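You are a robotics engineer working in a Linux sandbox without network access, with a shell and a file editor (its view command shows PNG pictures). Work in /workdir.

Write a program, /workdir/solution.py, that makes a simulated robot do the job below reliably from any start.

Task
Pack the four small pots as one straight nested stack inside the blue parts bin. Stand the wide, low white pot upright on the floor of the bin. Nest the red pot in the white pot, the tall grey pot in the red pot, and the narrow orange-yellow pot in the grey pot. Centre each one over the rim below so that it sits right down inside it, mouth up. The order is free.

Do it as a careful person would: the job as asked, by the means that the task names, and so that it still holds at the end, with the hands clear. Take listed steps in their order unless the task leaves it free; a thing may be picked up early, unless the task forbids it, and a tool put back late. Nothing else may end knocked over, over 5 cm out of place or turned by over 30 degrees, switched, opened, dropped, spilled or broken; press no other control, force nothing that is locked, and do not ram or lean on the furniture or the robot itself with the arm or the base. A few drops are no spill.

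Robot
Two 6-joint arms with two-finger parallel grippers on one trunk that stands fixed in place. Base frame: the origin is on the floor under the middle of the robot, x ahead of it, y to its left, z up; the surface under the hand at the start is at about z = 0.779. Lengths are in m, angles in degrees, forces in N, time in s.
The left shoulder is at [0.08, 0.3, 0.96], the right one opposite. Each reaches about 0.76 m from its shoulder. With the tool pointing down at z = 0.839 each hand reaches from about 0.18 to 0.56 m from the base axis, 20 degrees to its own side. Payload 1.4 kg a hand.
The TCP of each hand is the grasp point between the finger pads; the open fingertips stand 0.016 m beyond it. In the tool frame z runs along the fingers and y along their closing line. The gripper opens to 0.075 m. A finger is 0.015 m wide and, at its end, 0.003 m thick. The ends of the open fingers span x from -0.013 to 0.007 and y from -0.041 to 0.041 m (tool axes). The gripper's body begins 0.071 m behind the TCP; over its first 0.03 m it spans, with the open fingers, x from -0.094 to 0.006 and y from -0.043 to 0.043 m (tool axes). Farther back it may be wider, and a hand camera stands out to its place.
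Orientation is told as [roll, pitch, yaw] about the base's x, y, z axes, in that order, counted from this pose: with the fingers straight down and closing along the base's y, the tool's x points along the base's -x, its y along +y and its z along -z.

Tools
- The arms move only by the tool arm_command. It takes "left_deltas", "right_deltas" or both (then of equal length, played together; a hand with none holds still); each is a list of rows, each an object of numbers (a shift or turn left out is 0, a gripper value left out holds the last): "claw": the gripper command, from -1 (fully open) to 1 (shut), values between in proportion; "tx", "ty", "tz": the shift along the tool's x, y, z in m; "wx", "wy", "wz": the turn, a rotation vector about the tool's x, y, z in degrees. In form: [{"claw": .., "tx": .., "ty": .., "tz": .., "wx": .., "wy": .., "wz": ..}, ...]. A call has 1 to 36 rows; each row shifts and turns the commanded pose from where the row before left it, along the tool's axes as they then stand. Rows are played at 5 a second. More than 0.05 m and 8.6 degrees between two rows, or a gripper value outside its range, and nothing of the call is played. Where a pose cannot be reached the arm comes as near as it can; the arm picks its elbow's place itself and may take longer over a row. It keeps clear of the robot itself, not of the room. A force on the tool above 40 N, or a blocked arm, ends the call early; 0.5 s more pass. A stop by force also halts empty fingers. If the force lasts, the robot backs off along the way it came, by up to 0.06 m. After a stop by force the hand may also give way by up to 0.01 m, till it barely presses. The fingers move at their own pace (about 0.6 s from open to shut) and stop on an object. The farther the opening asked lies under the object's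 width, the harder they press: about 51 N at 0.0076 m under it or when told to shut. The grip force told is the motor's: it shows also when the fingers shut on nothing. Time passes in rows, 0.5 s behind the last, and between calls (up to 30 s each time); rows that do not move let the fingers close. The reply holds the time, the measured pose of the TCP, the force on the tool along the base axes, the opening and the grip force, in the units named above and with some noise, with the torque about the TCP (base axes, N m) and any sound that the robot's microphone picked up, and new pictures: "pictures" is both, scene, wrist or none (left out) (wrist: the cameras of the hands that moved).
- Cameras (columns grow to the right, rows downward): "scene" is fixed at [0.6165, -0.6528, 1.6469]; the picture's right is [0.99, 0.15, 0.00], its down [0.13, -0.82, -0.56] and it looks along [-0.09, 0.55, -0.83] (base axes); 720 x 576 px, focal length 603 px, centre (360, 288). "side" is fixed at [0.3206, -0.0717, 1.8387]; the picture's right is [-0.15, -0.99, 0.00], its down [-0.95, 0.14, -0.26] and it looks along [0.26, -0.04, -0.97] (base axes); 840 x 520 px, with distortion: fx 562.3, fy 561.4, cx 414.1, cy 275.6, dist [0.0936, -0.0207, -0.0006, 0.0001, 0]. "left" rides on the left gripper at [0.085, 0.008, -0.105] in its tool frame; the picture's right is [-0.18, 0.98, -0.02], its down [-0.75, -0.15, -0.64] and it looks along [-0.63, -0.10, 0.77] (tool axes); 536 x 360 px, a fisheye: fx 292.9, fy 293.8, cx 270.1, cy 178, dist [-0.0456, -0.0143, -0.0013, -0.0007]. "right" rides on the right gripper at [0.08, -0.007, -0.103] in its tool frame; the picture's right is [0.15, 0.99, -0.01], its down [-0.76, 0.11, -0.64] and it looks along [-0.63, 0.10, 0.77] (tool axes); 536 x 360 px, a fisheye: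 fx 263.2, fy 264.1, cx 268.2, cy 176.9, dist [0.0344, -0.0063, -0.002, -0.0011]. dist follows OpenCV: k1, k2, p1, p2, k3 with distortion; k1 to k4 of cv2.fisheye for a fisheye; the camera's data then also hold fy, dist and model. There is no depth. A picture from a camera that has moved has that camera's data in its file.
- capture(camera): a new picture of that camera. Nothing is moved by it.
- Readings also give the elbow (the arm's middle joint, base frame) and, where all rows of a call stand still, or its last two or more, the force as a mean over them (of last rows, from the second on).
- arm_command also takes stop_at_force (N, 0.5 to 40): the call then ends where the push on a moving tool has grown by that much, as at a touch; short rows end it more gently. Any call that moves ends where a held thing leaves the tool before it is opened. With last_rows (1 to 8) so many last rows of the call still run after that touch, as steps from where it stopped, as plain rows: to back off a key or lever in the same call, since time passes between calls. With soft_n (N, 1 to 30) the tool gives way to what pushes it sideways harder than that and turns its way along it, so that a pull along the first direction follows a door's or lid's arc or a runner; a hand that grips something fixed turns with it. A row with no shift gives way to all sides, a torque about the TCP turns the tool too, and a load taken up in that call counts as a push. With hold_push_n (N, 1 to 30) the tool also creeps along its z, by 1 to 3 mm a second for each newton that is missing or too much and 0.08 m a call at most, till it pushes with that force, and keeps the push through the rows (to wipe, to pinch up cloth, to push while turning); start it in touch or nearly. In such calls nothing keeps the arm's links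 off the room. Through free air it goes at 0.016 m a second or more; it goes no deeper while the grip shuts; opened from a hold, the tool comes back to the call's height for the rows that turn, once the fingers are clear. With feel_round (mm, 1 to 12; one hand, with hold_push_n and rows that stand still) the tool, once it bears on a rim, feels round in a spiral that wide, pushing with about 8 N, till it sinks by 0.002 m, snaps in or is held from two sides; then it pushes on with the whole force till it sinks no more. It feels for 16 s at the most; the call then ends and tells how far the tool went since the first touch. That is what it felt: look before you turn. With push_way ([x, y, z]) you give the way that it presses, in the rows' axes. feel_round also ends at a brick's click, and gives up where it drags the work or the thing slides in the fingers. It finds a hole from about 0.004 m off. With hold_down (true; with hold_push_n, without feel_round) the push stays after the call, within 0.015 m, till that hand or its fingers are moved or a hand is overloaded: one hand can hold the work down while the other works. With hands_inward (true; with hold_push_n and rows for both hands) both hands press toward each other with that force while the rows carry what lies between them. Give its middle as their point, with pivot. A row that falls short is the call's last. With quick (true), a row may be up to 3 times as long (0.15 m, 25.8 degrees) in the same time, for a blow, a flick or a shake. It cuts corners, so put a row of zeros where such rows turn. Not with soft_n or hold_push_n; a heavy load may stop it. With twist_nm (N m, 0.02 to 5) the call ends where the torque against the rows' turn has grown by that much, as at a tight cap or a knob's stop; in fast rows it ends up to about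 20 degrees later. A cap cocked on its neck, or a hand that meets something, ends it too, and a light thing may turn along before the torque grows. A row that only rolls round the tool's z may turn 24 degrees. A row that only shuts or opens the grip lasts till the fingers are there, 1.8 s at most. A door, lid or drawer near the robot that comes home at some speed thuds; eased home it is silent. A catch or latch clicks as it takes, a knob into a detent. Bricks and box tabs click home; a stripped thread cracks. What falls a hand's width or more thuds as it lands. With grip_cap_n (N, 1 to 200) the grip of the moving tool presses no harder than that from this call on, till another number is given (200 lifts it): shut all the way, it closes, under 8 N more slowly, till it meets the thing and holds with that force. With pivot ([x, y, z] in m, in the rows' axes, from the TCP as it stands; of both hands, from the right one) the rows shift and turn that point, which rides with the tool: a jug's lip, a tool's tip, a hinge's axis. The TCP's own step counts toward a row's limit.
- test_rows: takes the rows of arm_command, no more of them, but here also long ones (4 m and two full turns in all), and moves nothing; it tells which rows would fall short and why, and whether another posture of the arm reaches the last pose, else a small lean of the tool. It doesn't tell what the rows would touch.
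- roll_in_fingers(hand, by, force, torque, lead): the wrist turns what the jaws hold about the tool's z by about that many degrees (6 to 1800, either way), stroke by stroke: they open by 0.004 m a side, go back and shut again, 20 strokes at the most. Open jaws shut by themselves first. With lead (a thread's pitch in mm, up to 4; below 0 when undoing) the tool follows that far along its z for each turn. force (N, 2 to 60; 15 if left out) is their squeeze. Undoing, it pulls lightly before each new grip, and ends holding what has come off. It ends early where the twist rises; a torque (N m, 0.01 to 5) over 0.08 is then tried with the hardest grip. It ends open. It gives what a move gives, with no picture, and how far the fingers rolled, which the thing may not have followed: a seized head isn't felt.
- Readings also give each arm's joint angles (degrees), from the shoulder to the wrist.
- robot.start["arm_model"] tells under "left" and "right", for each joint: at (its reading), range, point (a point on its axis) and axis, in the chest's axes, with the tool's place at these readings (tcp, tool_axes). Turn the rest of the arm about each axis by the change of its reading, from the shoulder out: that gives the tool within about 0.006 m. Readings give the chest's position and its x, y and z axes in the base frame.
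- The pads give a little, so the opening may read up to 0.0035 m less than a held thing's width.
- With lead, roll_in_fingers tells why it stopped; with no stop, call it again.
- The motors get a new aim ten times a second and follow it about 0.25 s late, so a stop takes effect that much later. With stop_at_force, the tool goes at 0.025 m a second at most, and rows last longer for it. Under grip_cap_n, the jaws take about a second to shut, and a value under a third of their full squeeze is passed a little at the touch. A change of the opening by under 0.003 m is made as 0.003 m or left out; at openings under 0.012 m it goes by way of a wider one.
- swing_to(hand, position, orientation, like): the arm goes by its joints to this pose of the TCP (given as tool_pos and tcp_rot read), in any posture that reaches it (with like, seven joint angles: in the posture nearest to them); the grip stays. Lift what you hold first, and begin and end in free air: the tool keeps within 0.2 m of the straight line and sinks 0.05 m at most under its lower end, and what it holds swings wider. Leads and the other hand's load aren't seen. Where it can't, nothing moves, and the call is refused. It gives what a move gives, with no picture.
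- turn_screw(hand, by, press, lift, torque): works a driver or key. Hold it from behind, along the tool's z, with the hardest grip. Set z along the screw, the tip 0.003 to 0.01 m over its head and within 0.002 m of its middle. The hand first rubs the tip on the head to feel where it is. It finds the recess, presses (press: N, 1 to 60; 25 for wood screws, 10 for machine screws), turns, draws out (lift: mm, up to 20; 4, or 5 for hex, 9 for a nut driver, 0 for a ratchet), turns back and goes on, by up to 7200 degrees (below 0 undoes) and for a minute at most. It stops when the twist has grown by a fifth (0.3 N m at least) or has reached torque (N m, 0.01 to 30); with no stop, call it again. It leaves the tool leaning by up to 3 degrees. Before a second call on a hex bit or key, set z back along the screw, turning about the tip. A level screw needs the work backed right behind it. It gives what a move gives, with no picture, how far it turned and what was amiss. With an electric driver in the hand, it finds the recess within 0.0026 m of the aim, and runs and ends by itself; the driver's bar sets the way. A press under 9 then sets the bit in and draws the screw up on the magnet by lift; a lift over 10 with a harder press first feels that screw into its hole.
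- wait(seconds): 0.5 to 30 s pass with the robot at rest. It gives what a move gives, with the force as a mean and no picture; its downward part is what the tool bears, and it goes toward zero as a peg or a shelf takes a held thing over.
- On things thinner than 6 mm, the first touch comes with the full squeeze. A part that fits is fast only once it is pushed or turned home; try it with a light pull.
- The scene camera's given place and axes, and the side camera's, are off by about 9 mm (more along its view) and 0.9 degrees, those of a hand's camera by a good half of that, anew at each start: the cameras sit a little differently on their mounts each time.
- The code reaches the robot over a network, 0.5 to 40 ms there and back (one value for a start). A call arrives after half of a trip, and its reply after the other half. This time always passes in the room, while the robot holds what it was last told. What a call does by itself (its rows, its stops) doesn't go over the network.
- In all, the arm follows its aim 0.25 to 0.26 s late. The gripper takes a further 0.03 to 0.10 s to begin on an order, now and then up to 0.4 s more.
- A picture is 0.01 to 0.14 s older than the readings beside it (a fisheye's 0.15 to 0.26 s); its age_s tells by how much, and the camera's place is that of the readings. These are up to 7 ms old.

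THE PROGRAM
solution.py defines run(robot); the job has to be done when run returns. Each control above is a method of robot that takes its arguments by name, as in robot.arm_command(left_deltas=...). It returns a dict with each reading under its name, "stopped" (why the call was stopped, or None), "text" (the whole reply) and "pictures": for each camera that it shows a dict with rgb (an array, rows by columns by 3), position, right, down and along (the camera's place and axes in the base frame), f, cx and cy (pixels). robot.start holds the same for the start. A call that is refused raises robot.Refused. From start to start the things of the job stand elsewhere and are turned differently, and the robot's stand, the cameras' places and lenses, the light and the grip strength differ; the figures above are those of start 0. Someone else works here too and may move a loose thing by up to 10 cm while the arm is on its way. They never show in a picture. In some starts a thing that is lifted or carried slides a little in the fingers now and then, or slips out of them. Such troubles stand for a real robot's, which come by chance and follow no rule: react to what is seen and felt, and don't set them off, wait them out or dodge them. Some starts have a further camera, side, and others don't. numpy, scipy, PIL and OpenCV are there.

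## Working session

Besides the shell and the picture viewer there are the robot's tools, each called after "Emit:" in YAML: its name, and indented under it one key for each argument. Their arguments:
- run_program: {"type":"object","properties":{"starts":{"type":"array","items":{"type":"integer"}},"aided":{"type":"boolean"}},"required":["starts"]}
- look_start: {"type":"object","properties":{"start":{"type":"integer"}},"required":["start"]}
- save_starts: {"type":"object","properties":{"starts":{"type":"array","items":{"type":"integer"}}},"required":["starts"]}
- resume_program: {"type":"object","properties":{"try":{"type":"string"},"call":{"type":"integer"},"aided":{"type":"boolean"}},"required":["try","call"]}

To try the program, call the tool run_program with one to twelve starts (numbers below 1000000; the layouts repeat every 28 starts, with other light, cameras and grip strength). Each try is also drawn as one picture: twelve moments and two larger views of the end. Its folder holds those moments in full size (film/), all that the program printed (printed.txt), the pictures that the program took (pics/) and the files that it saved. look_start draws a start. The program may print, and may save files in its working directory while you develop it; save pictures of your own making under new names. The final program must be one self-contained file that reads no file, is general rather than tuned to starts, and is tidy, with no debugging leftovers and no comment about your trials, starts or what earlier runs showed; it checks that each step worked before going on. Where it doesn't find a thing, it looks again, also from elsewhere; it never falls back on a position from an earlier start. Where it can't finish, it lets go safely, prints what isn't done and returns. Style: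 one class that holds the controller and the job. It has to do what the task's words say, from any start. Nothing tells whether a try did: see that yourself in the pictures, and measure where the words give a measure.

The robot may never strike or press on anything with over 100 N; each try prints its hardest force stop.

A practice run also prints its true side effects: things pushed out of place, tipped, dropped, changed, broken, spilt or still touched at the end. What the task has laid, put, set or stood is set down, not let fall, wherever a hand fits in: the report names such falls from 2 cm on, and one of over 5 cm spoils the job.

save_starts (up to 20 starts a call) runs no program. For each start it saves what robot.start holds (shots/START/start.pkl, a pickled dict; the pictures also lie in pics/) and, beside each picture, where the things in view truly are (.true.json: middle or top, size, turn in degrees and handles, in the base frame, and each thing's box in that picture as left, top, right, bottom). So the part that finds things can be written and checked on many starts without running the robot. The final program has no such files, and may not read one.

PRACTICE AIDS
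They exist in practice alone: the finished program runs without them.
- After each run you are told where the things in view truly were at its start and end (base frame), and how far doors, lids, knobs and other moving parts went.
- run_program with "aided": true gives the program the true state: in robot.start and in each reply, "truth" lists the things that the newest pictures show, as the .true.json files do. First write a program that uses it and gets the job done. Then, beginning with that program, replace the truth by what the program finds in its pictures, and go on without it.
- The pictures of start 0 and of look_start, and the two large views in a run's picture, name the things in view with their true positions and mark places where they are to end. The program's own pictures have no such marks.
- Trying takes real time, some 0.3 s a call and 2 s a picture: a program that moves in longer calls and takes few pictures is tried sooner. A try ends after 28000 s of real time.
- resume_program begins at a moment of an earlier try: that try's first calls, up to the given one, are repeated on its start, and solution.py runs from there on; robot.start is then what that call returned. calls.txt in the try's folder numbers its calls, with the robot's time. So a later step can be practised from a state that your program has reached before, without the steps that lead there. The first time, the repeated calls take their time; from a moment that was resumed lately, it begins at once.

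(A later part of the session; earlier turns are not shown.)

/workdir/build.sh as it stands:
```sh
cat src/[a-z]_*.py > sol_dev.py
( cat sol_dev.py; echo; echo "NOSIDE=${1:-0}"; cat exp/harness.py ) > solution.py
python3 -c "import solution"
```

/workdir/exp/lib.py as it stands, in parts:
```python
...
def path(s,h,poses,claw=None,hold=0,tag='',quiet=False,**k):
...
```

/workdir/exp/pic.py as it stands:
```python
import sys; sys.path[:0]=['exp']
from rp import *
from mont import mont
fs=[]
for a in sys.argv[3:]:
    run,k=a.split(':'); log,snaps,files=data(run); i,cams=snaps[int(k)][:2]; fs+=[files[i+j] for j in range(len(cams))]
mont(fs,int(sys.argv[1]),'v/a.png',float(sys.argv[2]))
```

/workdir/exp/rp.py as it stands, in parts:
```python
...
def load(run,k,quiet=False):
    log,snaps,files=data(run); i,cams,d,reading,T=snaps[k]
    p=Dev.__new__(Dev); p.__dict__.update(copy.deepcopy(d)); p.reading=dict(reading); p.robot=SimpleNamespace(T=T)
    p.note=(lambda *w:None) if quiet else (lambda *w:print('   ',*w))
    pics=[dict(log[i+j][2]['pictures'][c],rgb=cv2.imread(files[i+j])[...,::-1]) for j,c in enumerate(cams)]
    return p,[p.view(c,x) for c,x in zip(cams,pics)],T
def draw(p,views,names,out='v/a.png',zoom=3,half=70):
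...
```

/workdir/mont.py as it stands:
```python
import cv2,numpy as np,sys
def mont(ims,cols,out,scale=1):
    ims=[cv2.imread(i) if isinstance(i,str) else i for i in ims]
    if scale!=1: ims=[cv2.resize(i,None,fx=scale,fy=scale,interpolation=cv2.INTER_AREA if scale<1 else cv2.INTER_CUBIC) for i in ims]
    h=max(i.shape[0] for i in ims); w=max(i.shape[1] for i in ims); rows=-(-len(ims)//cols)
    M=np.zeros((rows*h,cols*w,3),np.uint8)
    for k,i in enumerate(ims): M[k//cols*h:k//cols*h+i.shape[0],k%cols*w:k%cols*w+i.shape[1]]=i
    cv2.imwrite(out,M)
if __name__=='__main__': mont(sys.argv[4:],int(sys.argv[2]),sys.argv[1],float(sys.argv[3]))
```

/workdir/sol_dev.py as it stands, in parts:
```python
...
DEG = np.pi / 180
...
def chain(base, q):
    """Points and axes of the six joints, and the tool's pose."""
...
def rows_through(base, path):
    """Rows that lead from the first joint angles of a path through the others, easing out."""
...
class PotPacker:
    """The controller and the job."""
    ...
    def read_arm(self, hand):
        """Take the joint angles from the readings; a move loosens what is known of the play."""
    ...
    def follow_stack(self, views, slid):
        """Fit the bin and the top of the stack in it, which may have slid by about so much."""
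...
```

View /workdir/v/a.png

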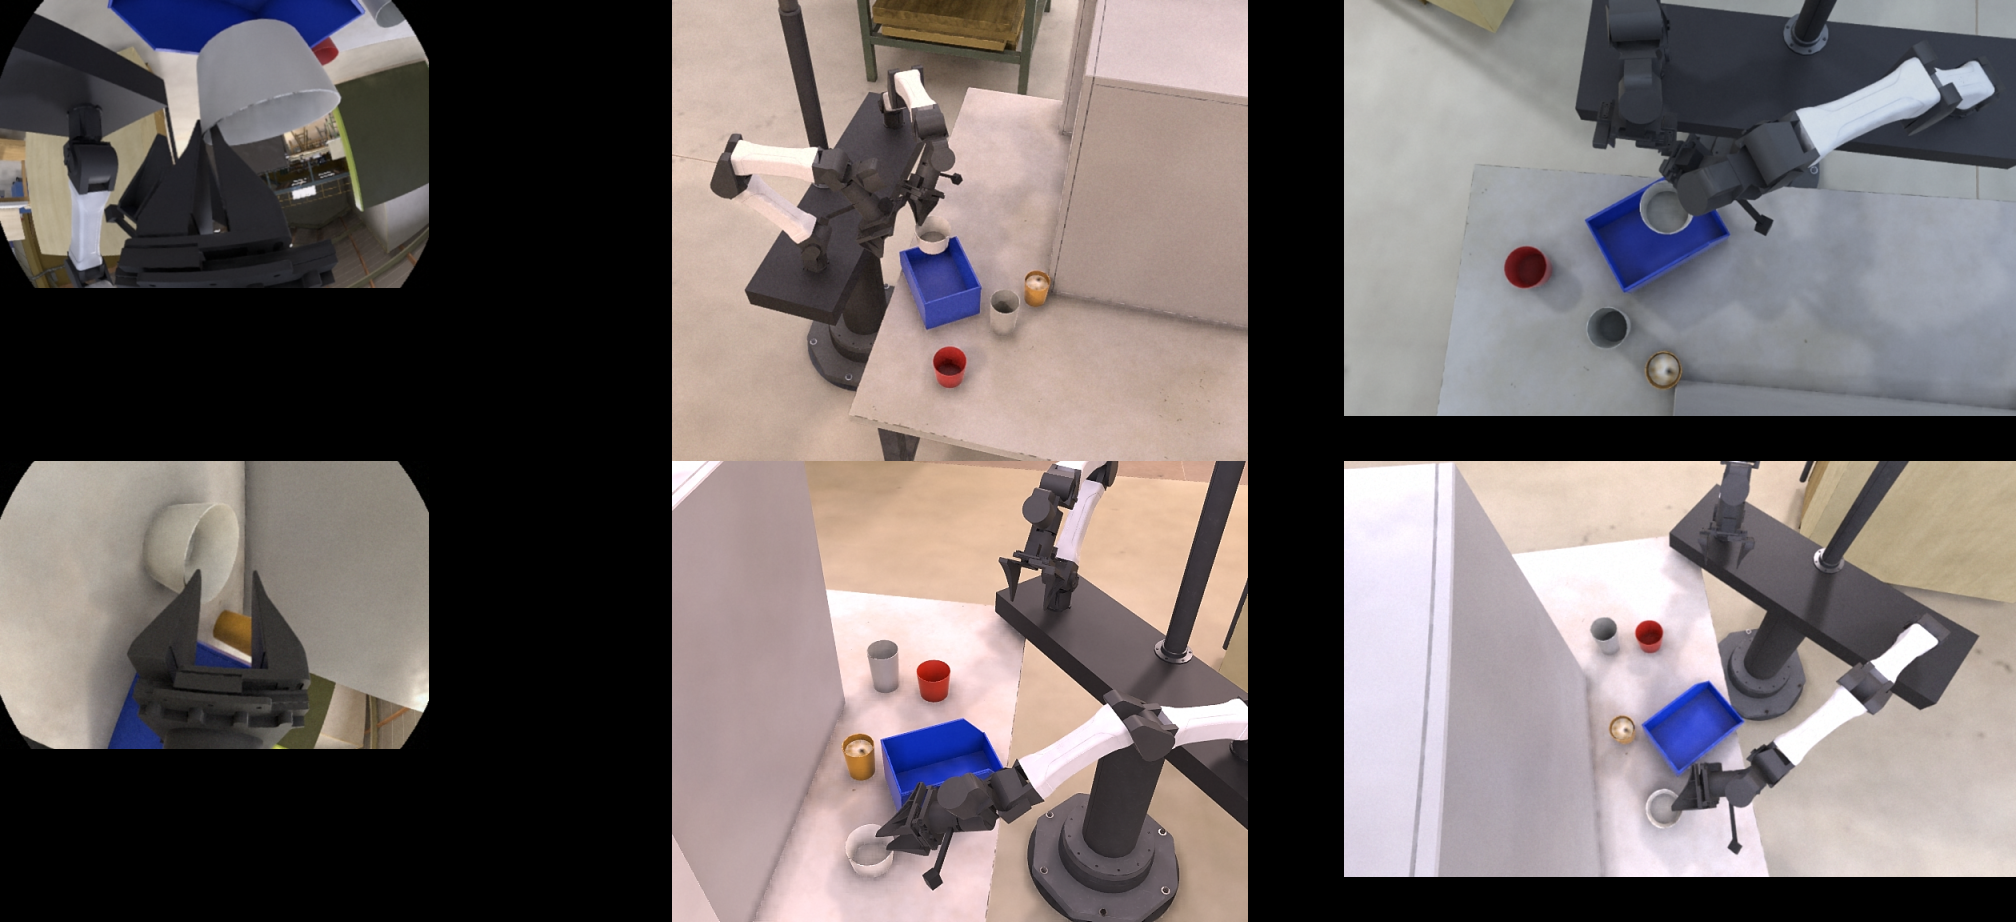

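```bash
cd /workdir && export OMP_NUM_THREADS=1; python3 exp/t4.py 20 15; python3 exp/pic.py 4 0.6 012_start20:0 012_start15:0
```

```text
start 20 gap 0.016 scale 0.99
   white 0 [[99, 37, 34, 34, 33, 46, 55], [99, 99, 37, 37, 35, 46, 51], [99, 99, 99, 38, 40, 44, 46]] ('left', 57, 1, 12)
   white 20 [[99, 99, 24, 21, 16, 11, 12], [99, 99, 99, 17, 12, 12, 9], [99, 99, 99, 99, 12, 11, 8]] ('left', 61, -1, 4)
   white 35 [[99, 16, 3, -1, 3, 0, 2], [99, 99, -2, -4, -2, 4, 0], [99, 99, 99, -6, -10, 5, 5]] ('left', 61, -1, 4)
   red 0 [[99, 99, 14, 14, 13, 24, 30], [99, 99, 99, 16, 16, 18, 26], [99, 99, 99, 13, 16, 19, 22]] ('left', 61, 1, 0)
start 20 gap 0.008 scale 0.99
   white 0 [[51, 37, 31, 30, 33, 51, 56], [99, 99, 37, 37, 35, 51, 49], [99, 99, 99, 41, 43, 43, 39]] ('left', 57, 1, 356)
   white 20 [[99, 99, 28, 20, 15, 11, 18], [99, 99, 99, 17, 13, 12, 10], [99, 99, 99, 99, 9, 6, 8]] ('left', 65, -1, 356)
   white 35 [[99, 19, 6, -1, 4, 0, 6], [99, 99, 4, -4, 3, 5, 0], [99, 99, 99, -7, -12, 5, 4]] ('left', 65, -1, 12)
   red 0 [[99, 44, 15, 12, 13, 28, 32], [99, 99, 99, 16, 16, 24, 26], [99, 99, 99, 99, 19, 19, 16]] ('left', 61, 1, 352)
start 15 gap 0.016 scale 1.01
   white 0 [[99, 99, 61, 23, 24, 21, 25], [99, 99, 61, 26, 21, 28, 39], [99, 76, 44, 23, 21, 21, 30]] ('left', 48, 1, 8)
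   white 20 [[99, 99, 53, 20, -22, -2, 2], [99, 99, 21, 16, -22, -6, 1], [99, 99, 27, 13, -22, -6, -3]] ('left', 53, -1, 344)
   white 35 [[99, 37, 10, -3, -30, -15, -2], [99, 22, -2, -17, -15, -7, -2], [99, 7, -10, -18, -22, -7, -2]] ('left', 48, -1, 0)
   red 0 [[99, 99, 48, 10, 5, 5, -1], [99, 99, 48, 10, 4, -1, 16], [99, 98, 38, 15, 4, 5, 10]] ('left', 48, 1, 344)
start 15 gap 0.008 scale 1.01
   white 0 [[99, 99, 99, 23, 21, 16, 22], [99, 99, 62, 26, 21, 29, 41], [99, 99, 39, 20, 21, 21, 33]] ('left', 43, 1, 0)
   white 20 [[99, 99, 92, 21, -15, -2, 8], [99, 99, 35, 16, -22, -6, 6], [99, 99, 32, 14, -22, 0, 8]] ('left', 53, -1, 0)
   white 35 [[99, 99, 31, -3, -36, -9, -2], [99, 36, -2, -17, -10, -7, -2], [99, 6, -3, -17, -22, -7, 5]] ('left', 48, -1, 356)
   red 0 [[99, 99, 93, 10, -6, -1, 4], [99, 99, 82, 10, 4, 6, 16], [99, 99, 22, 13, -13, 5, 14]] ('left', 57, -1, 348)
```

View /workdir/v/a.png

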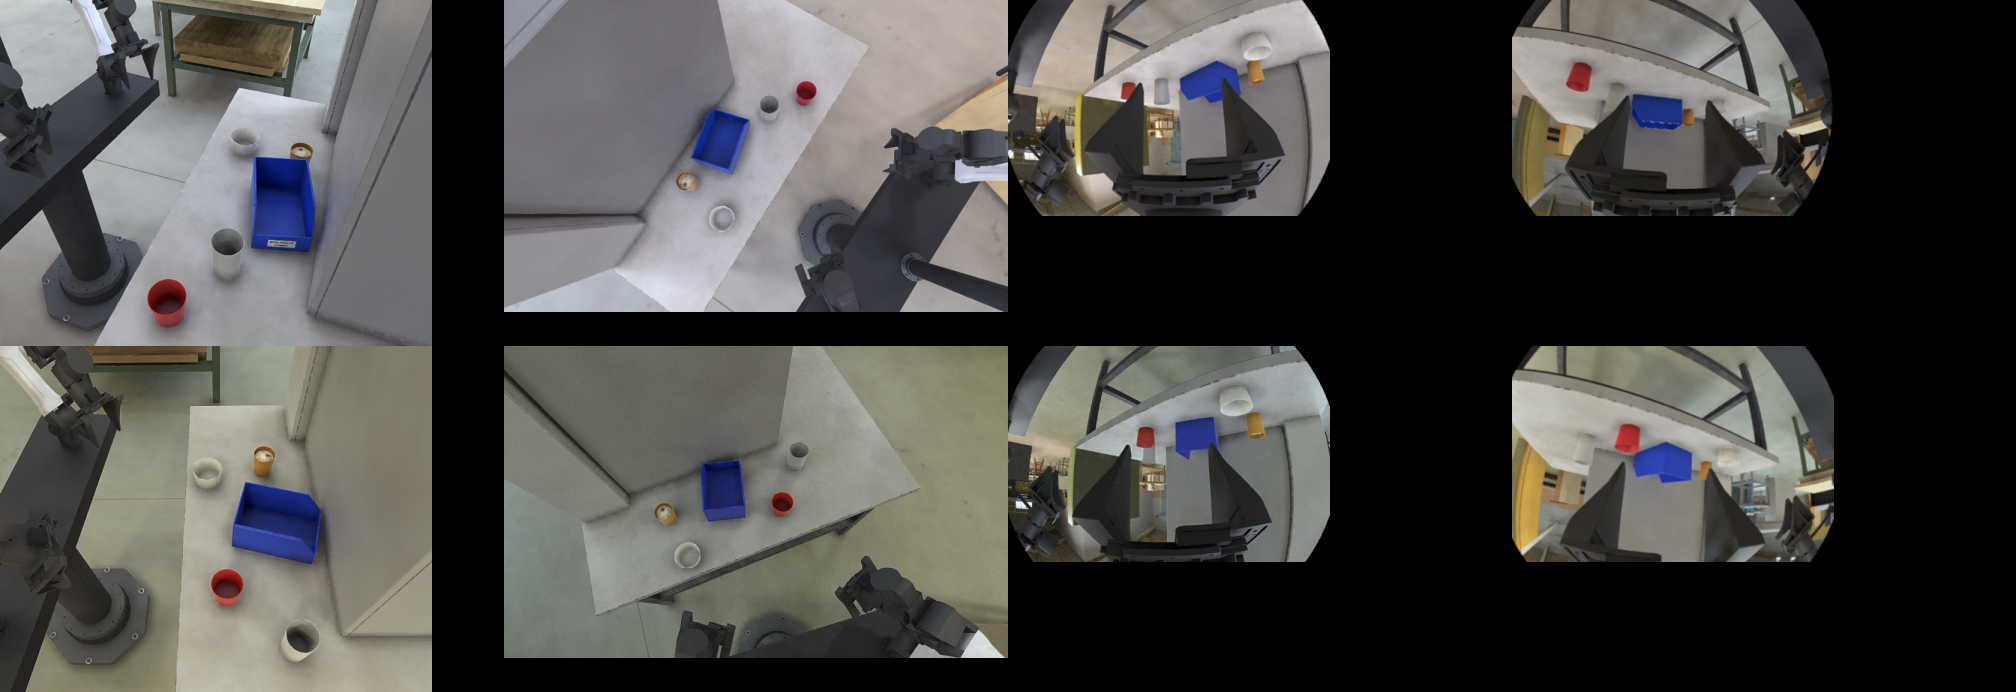

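```bash
cd /workdir && export OMP_NUM_THREADS=1 && python3 - <<'E'
import pickle,glob
log,_=pickle.load(open('runs/012_start14/log.pkl','rb'))
print(log[115][2]['text'][:1500]); print([k for k in log[115][2]])
for d in sorted(glob.glob('runs/01[012]_*')):
    log,_=pickle.load(open(d+'/log.pkl','rb'))
    for i,(n,k,r) in enumerate(log):
        if r.get('stopped') or 'out of reach' in r.get('text',''): print(d,i,r.get('stopped'),[l for l in r['text'].split('\n') if 'out of reach' in l][:1])
E
cp sol_dev.py /tmp/keep_sol_dev.py; cp -r src /tmp/src_012
cat sol_dev.py > solution.py; cat >> solution.py <<'E'

def run(robot):
    p=PotPacker(robot); np.set_printoptions(precision=2,suppress=True,linewidth=200)
    h='left'; arm=p.arms[h]
    def go(q,tag):
        q=np.array(q)*DEG
        r=robot.arm_command(left_deltas=rows_through(arm.base,np.array([arm.aim,q]))+[{'tx':0.}]); p.reading.update(r); p.read_arm(h); arm.aim=q
        print(tag,'miss',(q-arm.q)/DEG,(chain(arm.base,q)[2]-chain(arm.base,arm.q)[2])[:3,3]*1e3,r['clock'],[l for l in r['text'].split('\n') if 'out of reach' in l])
    def sync():
        q0=arm.q
        try: r=robot.swing_to(hand=h,position=list(p.reading['left_tool_pos']),orientation=list(p.reading['left_tcp_rot']),like=list(p.reading['left_joint angles']))
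        except robot.Refused as e: print('refused',e); return
        p.reading.update(r); p.read_arm(h); arm.aim=q0; print('sync moved',(arm.q-q0)/DEG,r['clock'],r['stopped'])
    A=[20,0,80,60,0,0]; B=[30,15,30,80,10,30]
    go([0,15,85,70,0,0],'up'); go(A,'A'); go(B,'B'); go(A,'A')
    for s in (0,1):
        go(B,'B')
        r=robot.arm_command(left_deltas=[{'tx':-.03,'tz':-.01,'wy':1.}]*4); p.reading.update(r); p.read_arm(h); arm.aim=arm.q
        print(arm.q/DEG,r['clock'],[l for l in r['text'].split('\n') if 'out of reach' in l])
        if s: sync()
        go(A,'A after'); go(B,'B'); go(A,'A')
        sync(); go(B,'B synced'); go(A,'A')
E
```

```text
clock: 257.3
left_tool_pos: [0.5223, 0.0251, 0.9814]
left_tcp_rot: [17.0, -5.7, -135.3]
left_wrist_force: [3.4, -1.5, -1.2]
left_torque: [-0.32, -0.44, -0.02]
left_width: 0.0027
left_gripper_force: 53.4
left_joint angles: [32.5, 53.4, 0.0, 27.4, 83.7, 80.9, -100.8]
left_elbow: [0.256, 0.1752, 1.1172]
left hand out of reach, approached as far as the arm can: row 17 (row 17: joint 4 at its end (1 is at the shoulder); short by 0.024 m and 5.0 degrees)
right_tool_pos: [0.2498, -0.1953, 1.0068]
right_tcp_rot: [0.2, -39.3, 29.2]
right_wrist_force: [0.5, -1.2, 1.0]
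right_torque: [0.01, 0.03, 0.03]
right_width: 0.0749
right_gripper_force: 0.1
right_joint angles: [28.4, -39.3, 0.0, 130.2, 49.8, 89.3, -0.6]
right_elbow: [-0.07, -0.37, 1.1641]
left joints allow a turn about the tool's z of: [10.0, 0.0]
chest position: [-0.0001, 0.0001, 0.96]
chest axes: [[1.0, 0.0, 0.0], [0.0, 1.0, 0.0], [0.0, 0.0, 1.0]]
['stopped', 'text', 'clock', 'left_tool_pos', 'left_tcp_rot', 'left_wrist_force', 'left_torque', 'left_width', 'left_gripper_force', 'left_joint angles', 'left_elbow', 'left hand out of reach, approached as far as the arm can', 'right_tool_pos', 'right_tcp_rot', 'right_wrist_force', 'right_torque', 'right_width', 'right_gripper_force', 'right_joint angles', 'right_elbow', "left joints allow a turn about the tool's z of", 'chest position', 'chest axes', 'truth', 'pictures']
runs/010_start8 154 stopped in row 5 (left hand): the force on the tool passed its limit at 40 N (the readings are from after the stop); the commanded pose is now the measured one []
runs/010_start8 165 stopped in row 6 (left hand): the force on the tool passed its limit at 40 N (the readings are from after the stop); the commanded pose is now the measured one []
runs/010_start8 176 stopped in row 5 (left hand): the force on the tool passed its limit at 40 N (the readings are from after the stop); the commanded pose is now the measured one []
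runs/010_start8 187 stopped in row 4 (left hand): the force on the tool passed its limit at 40 N (the readings are from after the stop); the commanded pose is now the measured one []
runs/010_start8 198 stopped in row 5 (left hand): the force on the tool passed its limit at 40 N (the readings are from after the stop); the commanded pose is now the measured one []
runs/010_start8 209 stopped in row 4 (left hand): the force on the tool passed its limit at 40 N (the readings are from after the stop); the commanded pose is now the measured one []
runs/011_start3 24 stopped in row 6 (left hand): the held thing left the tool; the commanded pose is now the measured one []
runs/011_start35 11 None ["left hand out of reach, approached as far as the arm can: row 4 (row 4: the arm would meet the robot's body; short by 0.021 m and 5.0 degrees)"]
runs/011_start35 15 None ["left hand out of reach, approached as far as the arm can: row 1 (row 1: the arm would meet the robot's body; short by 0.015 m and 1.0 degrees)"]
runs/011_start5 38 stopped in row 7 (left hand): the held thing left the tool; the commanded pose is now the measured one []
runs/011_start9 197 stopped in row 5 (right hand): the force on the tool passed its limit at 42 N (the readings are from after the stop); the commanded pose is now the measured one []
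runs/011_start9 228 stopped in row 5 (right hand): the force on the tool passed its limit at 41 N (the readings are from after the stop); the commanded pose is now the measured one []
runs/011_start9 260 stopped in row 3 (right hand): the force on the tool passed its limit at 48 N (the readings are from after the stop); the commanded pose is now the measured one []
runs/012_start14 115 None ['left hand out of reach, approached as far as the arm can: row 17 (row 17: joint 4 at its end (1 is at the shoulder); short by 0.024 m and 5.0 degrees)']
```

Emit:
run_program:
  starts: [14]
  aided: true

```text
start 14: the program ran to its end; ended at 37 s after 21 calls; force stops 0; side effects: none; picture: runs/013_start14/film.png
truly, at the start (base frame, m): oil pot middle [0.793, 0.059, 0.796], turned 107.0 degrees; tote top [0.586, -0.007, 0.774], turned -103.0 degrees; spare pot middle [0.457, -0.269, 0.806], turned 31.0 degrees; brush jar middle [0.54, -0.358, 0.826], turned -11.0 degrees; resin pot middle [0.712, -0.146, 0.811], turned 101.0 degrees; parts bin middle [0.586, -0.007, 0.829], turned -103.0 degrees
truly, at the end (base frame, m): oil pot middle [0.793, 0.059, 0.796], turned 107.0 degrees; tote top [0.586, -0.007, 0.774], turned -103.0 degrees; spare pot middle [0.457, -0.269, 0.806], turned 31.0 degrees; brush jar middle [0.54, -0.358, 0.826], turned -11.0 degrees; resin pot middle [0.712, -0.146, 0.811], turned 101.0 degrees; parts bin middle [0.586, -0.007, 0.829], turned -103.0 degrees
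up miss [-0.02 -0.65 -0.22  0.1   0.09 -0.12] [ 0.14 -0.49  4.58] 1.8 []
A miss [-0.   -0.78  0.18 -0.38 -0.06 -0.31] [-0.91 -0.41  4.48] 3.9 []
B miss [ 0.04  0.41 -0.48  0.49  0.09  0.39] [ 0.25  0.44 -1.5 ] 6.0 []
A miss [-0.35 -0.2   0.13 -0.22 -0.59 -0.58] [ 0.39 -0.93  0.87] 8.2 []
B miss [ 0.24 -0.18  0.59  0.09  0.21  0.51] [-1.18  0.91 -2.09] 10.3 []
[29.45 20.8  17.39 86.    9.66 29.45] 11.0 ['left hand out of reach, approached as far as the arm can: row 1 (row 1: joint 4 at its end (1 is at the shoulder); short by 0.025 m and 1.0 degrees)']
A after miss [-0.03 -0.88  0.54 -0.83 -0.03 -0.49] [-0.11 -0.55  3.88] 13.3 []
B miss [ 0.23 -0.9   1.48 -1.03  0.52  0.08] [-0.47 -0.17  1.24] 15.4 []
A miss [ 0.12 -0.7   0.22 -0.68  0.35 -0.29] [ 0.38 -0.33  4.39] 17.5 []
sync moved [ 0.09 -0.02  0.24 -0.15  0.12  0.08] 18.2 None
B synced miss [0.14 0.13 0.24 0.   0.36 0.5 ] [ 0.76  0.73 -2.  ] 20.3 []
A miss [-0.46 -0.51  0.23 -0.23 -0.45 -0.44] [-0.21 -2.22  2.24] 22.4 []
B miss [ 0.16  0.26 -0.19  0.35  0.1   0.33] [-0.24  1.02 -1.66] 24.6 []
[29.54 20.72 17.87 85.95  9.81 29.6 ] 25.2 ['left hand out of reach, approached as far as the arm can: row 1 (row 1: joint 4 at its end (1 is at the shoulder); short by 0.026 m and 1.0 degrees)']
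sync moved [ 0.02  0.03 -0.08  0.01 -0.05  0.  ] 26.0 None
A after miss [ 0.06 -0.42  0.22 -0.37 -0.11 -0.27] [-0.32  0.4   1.99] 28.3 []
B miss [ 0.21  0.86 -1.46  0.94  0.27  0.47] [ 0.17  1.17 -0.48] 30.4 []
A miss [-0.18 -0.23 -0.14  0.05 -0.18 -0.21] [-0.23 -0.92  2.21] 32.5 []
sync moved [ 0.08  0.03 -0.01  0.03  0.04  0.06] 33.2 None
B synced miss [0.34 0.01 0.5  0.01 0.33 0.39] [-0.35  1.7  -2.66] 35.3 []
A miss [-0.05 -0.4  -0.   -0.1  -0.13 -0.05] [-0.62 -0.23  2.65] 37.4 []
```

```bash
cd /workdir; python3 - <<'E'
import glob,re,collections
C=collections.defaultdict(collections.Counter)
for d in sorted(glob.glob('runs/012_*')):
    if d.endswith('t20'): continue
    cur=None
    for l in open(d+'/log.txt'):
        w=l.split()
        if len(w)<3: continue
        if w[1]=='plan': cur=w[2]
        if w[1]=='LOOK': ctx=' '.join(w[-2:])
        if w[1]=='chk' and int(w[0][1:])<345:
            v=l.split('err')[0].split(w[2])[1]; t,f=v.count('+'),v.count('X')
            k='T' if t>=max(1,f) and not f else 'Tx' if t>=max(1,f) else 'F' if f else 'N'
            C[ctx,w[2],'own' if w[2]==cur else ''][k]+=1
for k in sorted(C): print(k,dict(C[k]))
E
```

```text
('approach pick', 'bin', '') {'T': 12}
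('approach pick', 'grey', '') {'T': 12}
('approach pick', 'grey', 'own') {'T': 24, 'F': 1}
('approach pick', 'orange', 'own') {'T': 19, 'Tx': 4, 'F': 1}
('approach pick', 'red', 'own') {'T': 22, 'F': 1}
('approach pick', 'white', 'own') {'T': 36, 'F': 1}
('inspect step', 'bin', '') {'T': 61}
('inspect step', 'grey', '') {'T': 14, 'Tx': 10, 'F': 1}
('inspect step', 'grey', 'own') {'T': 9, 'Tx': 2}
('inspect step', 'orange', 'own') {'T': 11, 'Tx': 5, 'N': 3, 'F': 1}
('inspect step', 'red', '') {'F': 7, 'Tx': 4, 'T': 6, 'N': 1}
('inspect step', 'red', 'own') {'T': 11}
('inspect step', 'white', '') {'T': 13, 'N': 1}
('inspect step', 'white', 'own') {'T': 11}
('survey step', 'bin', '') {'T': 60}
('survey step', 'grey', '') {'T': 34, 'Tx': 8, 'F': 3}
('survey step', 'grey', 'own') {'F': 1, 'T': 2}
('survey step', 'orange', '') {'T': 20, 'Tx': 35}
('survey step', 'orange', 'own') {'Tx': 1}
('survey step', 'red', '') {'T': 27, 'Tx': 3, 'F': 1}
('survey step', 'red', 'own') {'F': 1, 'T': 1}
('survey step', 'white', '') {'Tx': 2, 'T': 9}
('survey step', 'white', 'own') {'T': 5, 'Tx': 3, 'F': 1}
('watch enter', 'bin', '') {'T': 111}
('watch enter', 'grey', '') {'T': 33}
('watch enter', 'grey', 'own') {'T': 41, 'Tx': 1}
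('watch enter', 'orange', 'own') {'T': 17, 'Tx': 16}
('watch enter', 'red', '') {'T': 32, 'Tx': 8, 'N': 2}
('watch enter', 'red', 'own') {'T': 28, 'Tx': 8}
('watch enter', 'white', '') {'T': 31, 'N': 1, 'Tx': 4}
('watch pick', 'bin', '') {'T': 53}
('watch pick', 'grey', '') {'T': 16}
('watch pick', 'grey', 'own') {'T': 12}
('watch pick', 'orange', 'own') {'T': 11, 'Tx': 5}
('watch pick', 'red', '') {'T': 12}
('watch pick', 'red', 'own') {'T': 11}
('watch pick', 'white', '') {'T': 11}
('watch pick', 'white', 'own') {'T': 14}
('watch stand', 'bin', '') {'T': 26}
('watch stand', 'grey', 'own') {'T': 1}
('watch stand', 'red', '') {'T': 1}
('watch stand', 'white', 'own') {'T': 25}
```

```bash
cd /workdir && export OMP_NUM_THREADS=1 && cat > /tmp/a.py <<'E'
import sys; sys.path[:0]=['exp']
from rp import *
n=0; ims=[]
for d in sorted(glob.glob('runs/012_*')):
    if d.endswith('t20'): continue
    fits=[]
    for l in open(d+'/log.txt'):
        w=l.split()
        if len(w)<3: continue
        if w[1]=='LOOK': ctx=w[-2]; k=int(w[2]); fits=[]
        if w[1]=='fit' and w[3]=='red': fits.append(' '.join(w[2:]))
        if w[1]=='chk' and w[2]=='red' and ctx=='inspect' and 'X' in l and int(w[0][1:])<250:
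            print(d,k,fits,l.strip())
            if n<3:
                p,views,T=load(d[5:],k,True); p.follow_stack(views,.004); draw(p,views,['red'],'v/a1.png',zoom=4,half=55); ims.append(cv2.imread('v/a1.png')); n+=1
cv2.imwrite('v/a.png',np.vstack(ims))
E
sh build.sh; python3 /tmp/a.py | cut -c1-260
```

```text
runs/012_start13 27 ['scene red 0.29 45 0.5', 'right red 0.21 53 0.49'] #174   chk red scX si. ri. le. err [-0.2 -0.7  4.2] tilt 0.1/0
runs/012_start16 29 ['scene red 0.18 48 0.52', 'right red 0.16 60 0.49'] #187   chk red scX si. ri. le. err [-12.8  -1.6   9.9] tilt 0.3/0
runs/012_start16 33 ['scene red 0.13 48 0.52', 'right red 0.15 60 0.49'] #209   chk red scX si. ri. le. err [-14.2  -1.5   9.9] tilt 0.3/0
runs/012_start17 24 ['scene red 0.26 25 0.4', 'side red 0.03 55 0.73', 'right red 0.29 75 0.58', 'left red 0.29 18 0.27'] #161   chk red sc. siX riX le. err [3.2 1.7 2. ] tilt 0.3/0
runs/012_start19 35 ['scene red 0.28 28 0.31', 'right red 0.2 68 0.54'] #245   chk red sc. si. riX le. err [  2.1 -27.7   2.5] tilt 0.5/0
runs/012_start2 25 ['scene red 0.33 47 0.5', 'left red 0.34 65 0.55'] #156   chk red scX si. leX ri. err [-6.2  7.7  1.6] tilt 0.1/0
runs/012_start21 22 ['scene red 0.34 37 0.5', 'side red 0.06 31 0.45', 'right red 0.37 60 0.54'] #142   chk red scX si. ri+ le. err [ 2.3 -5.   1.1] tilt 0.4/0
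runs/012_start22 22 ['scene red 0.41 48 0.53', 'left red 0.33 69 0.55'] #139   chk red sc+ si. leX ri. err [ -5.9 -10.4   5. ] tilt 0.3/0
runs/012_start9 30 ['scene red 0.25 38 0.52', 'right red 0.48 75 0.57'] #187   chk red scX si. ri+ le. err [-15.2  -4.1  -2.1] tilt 0.3/0
```

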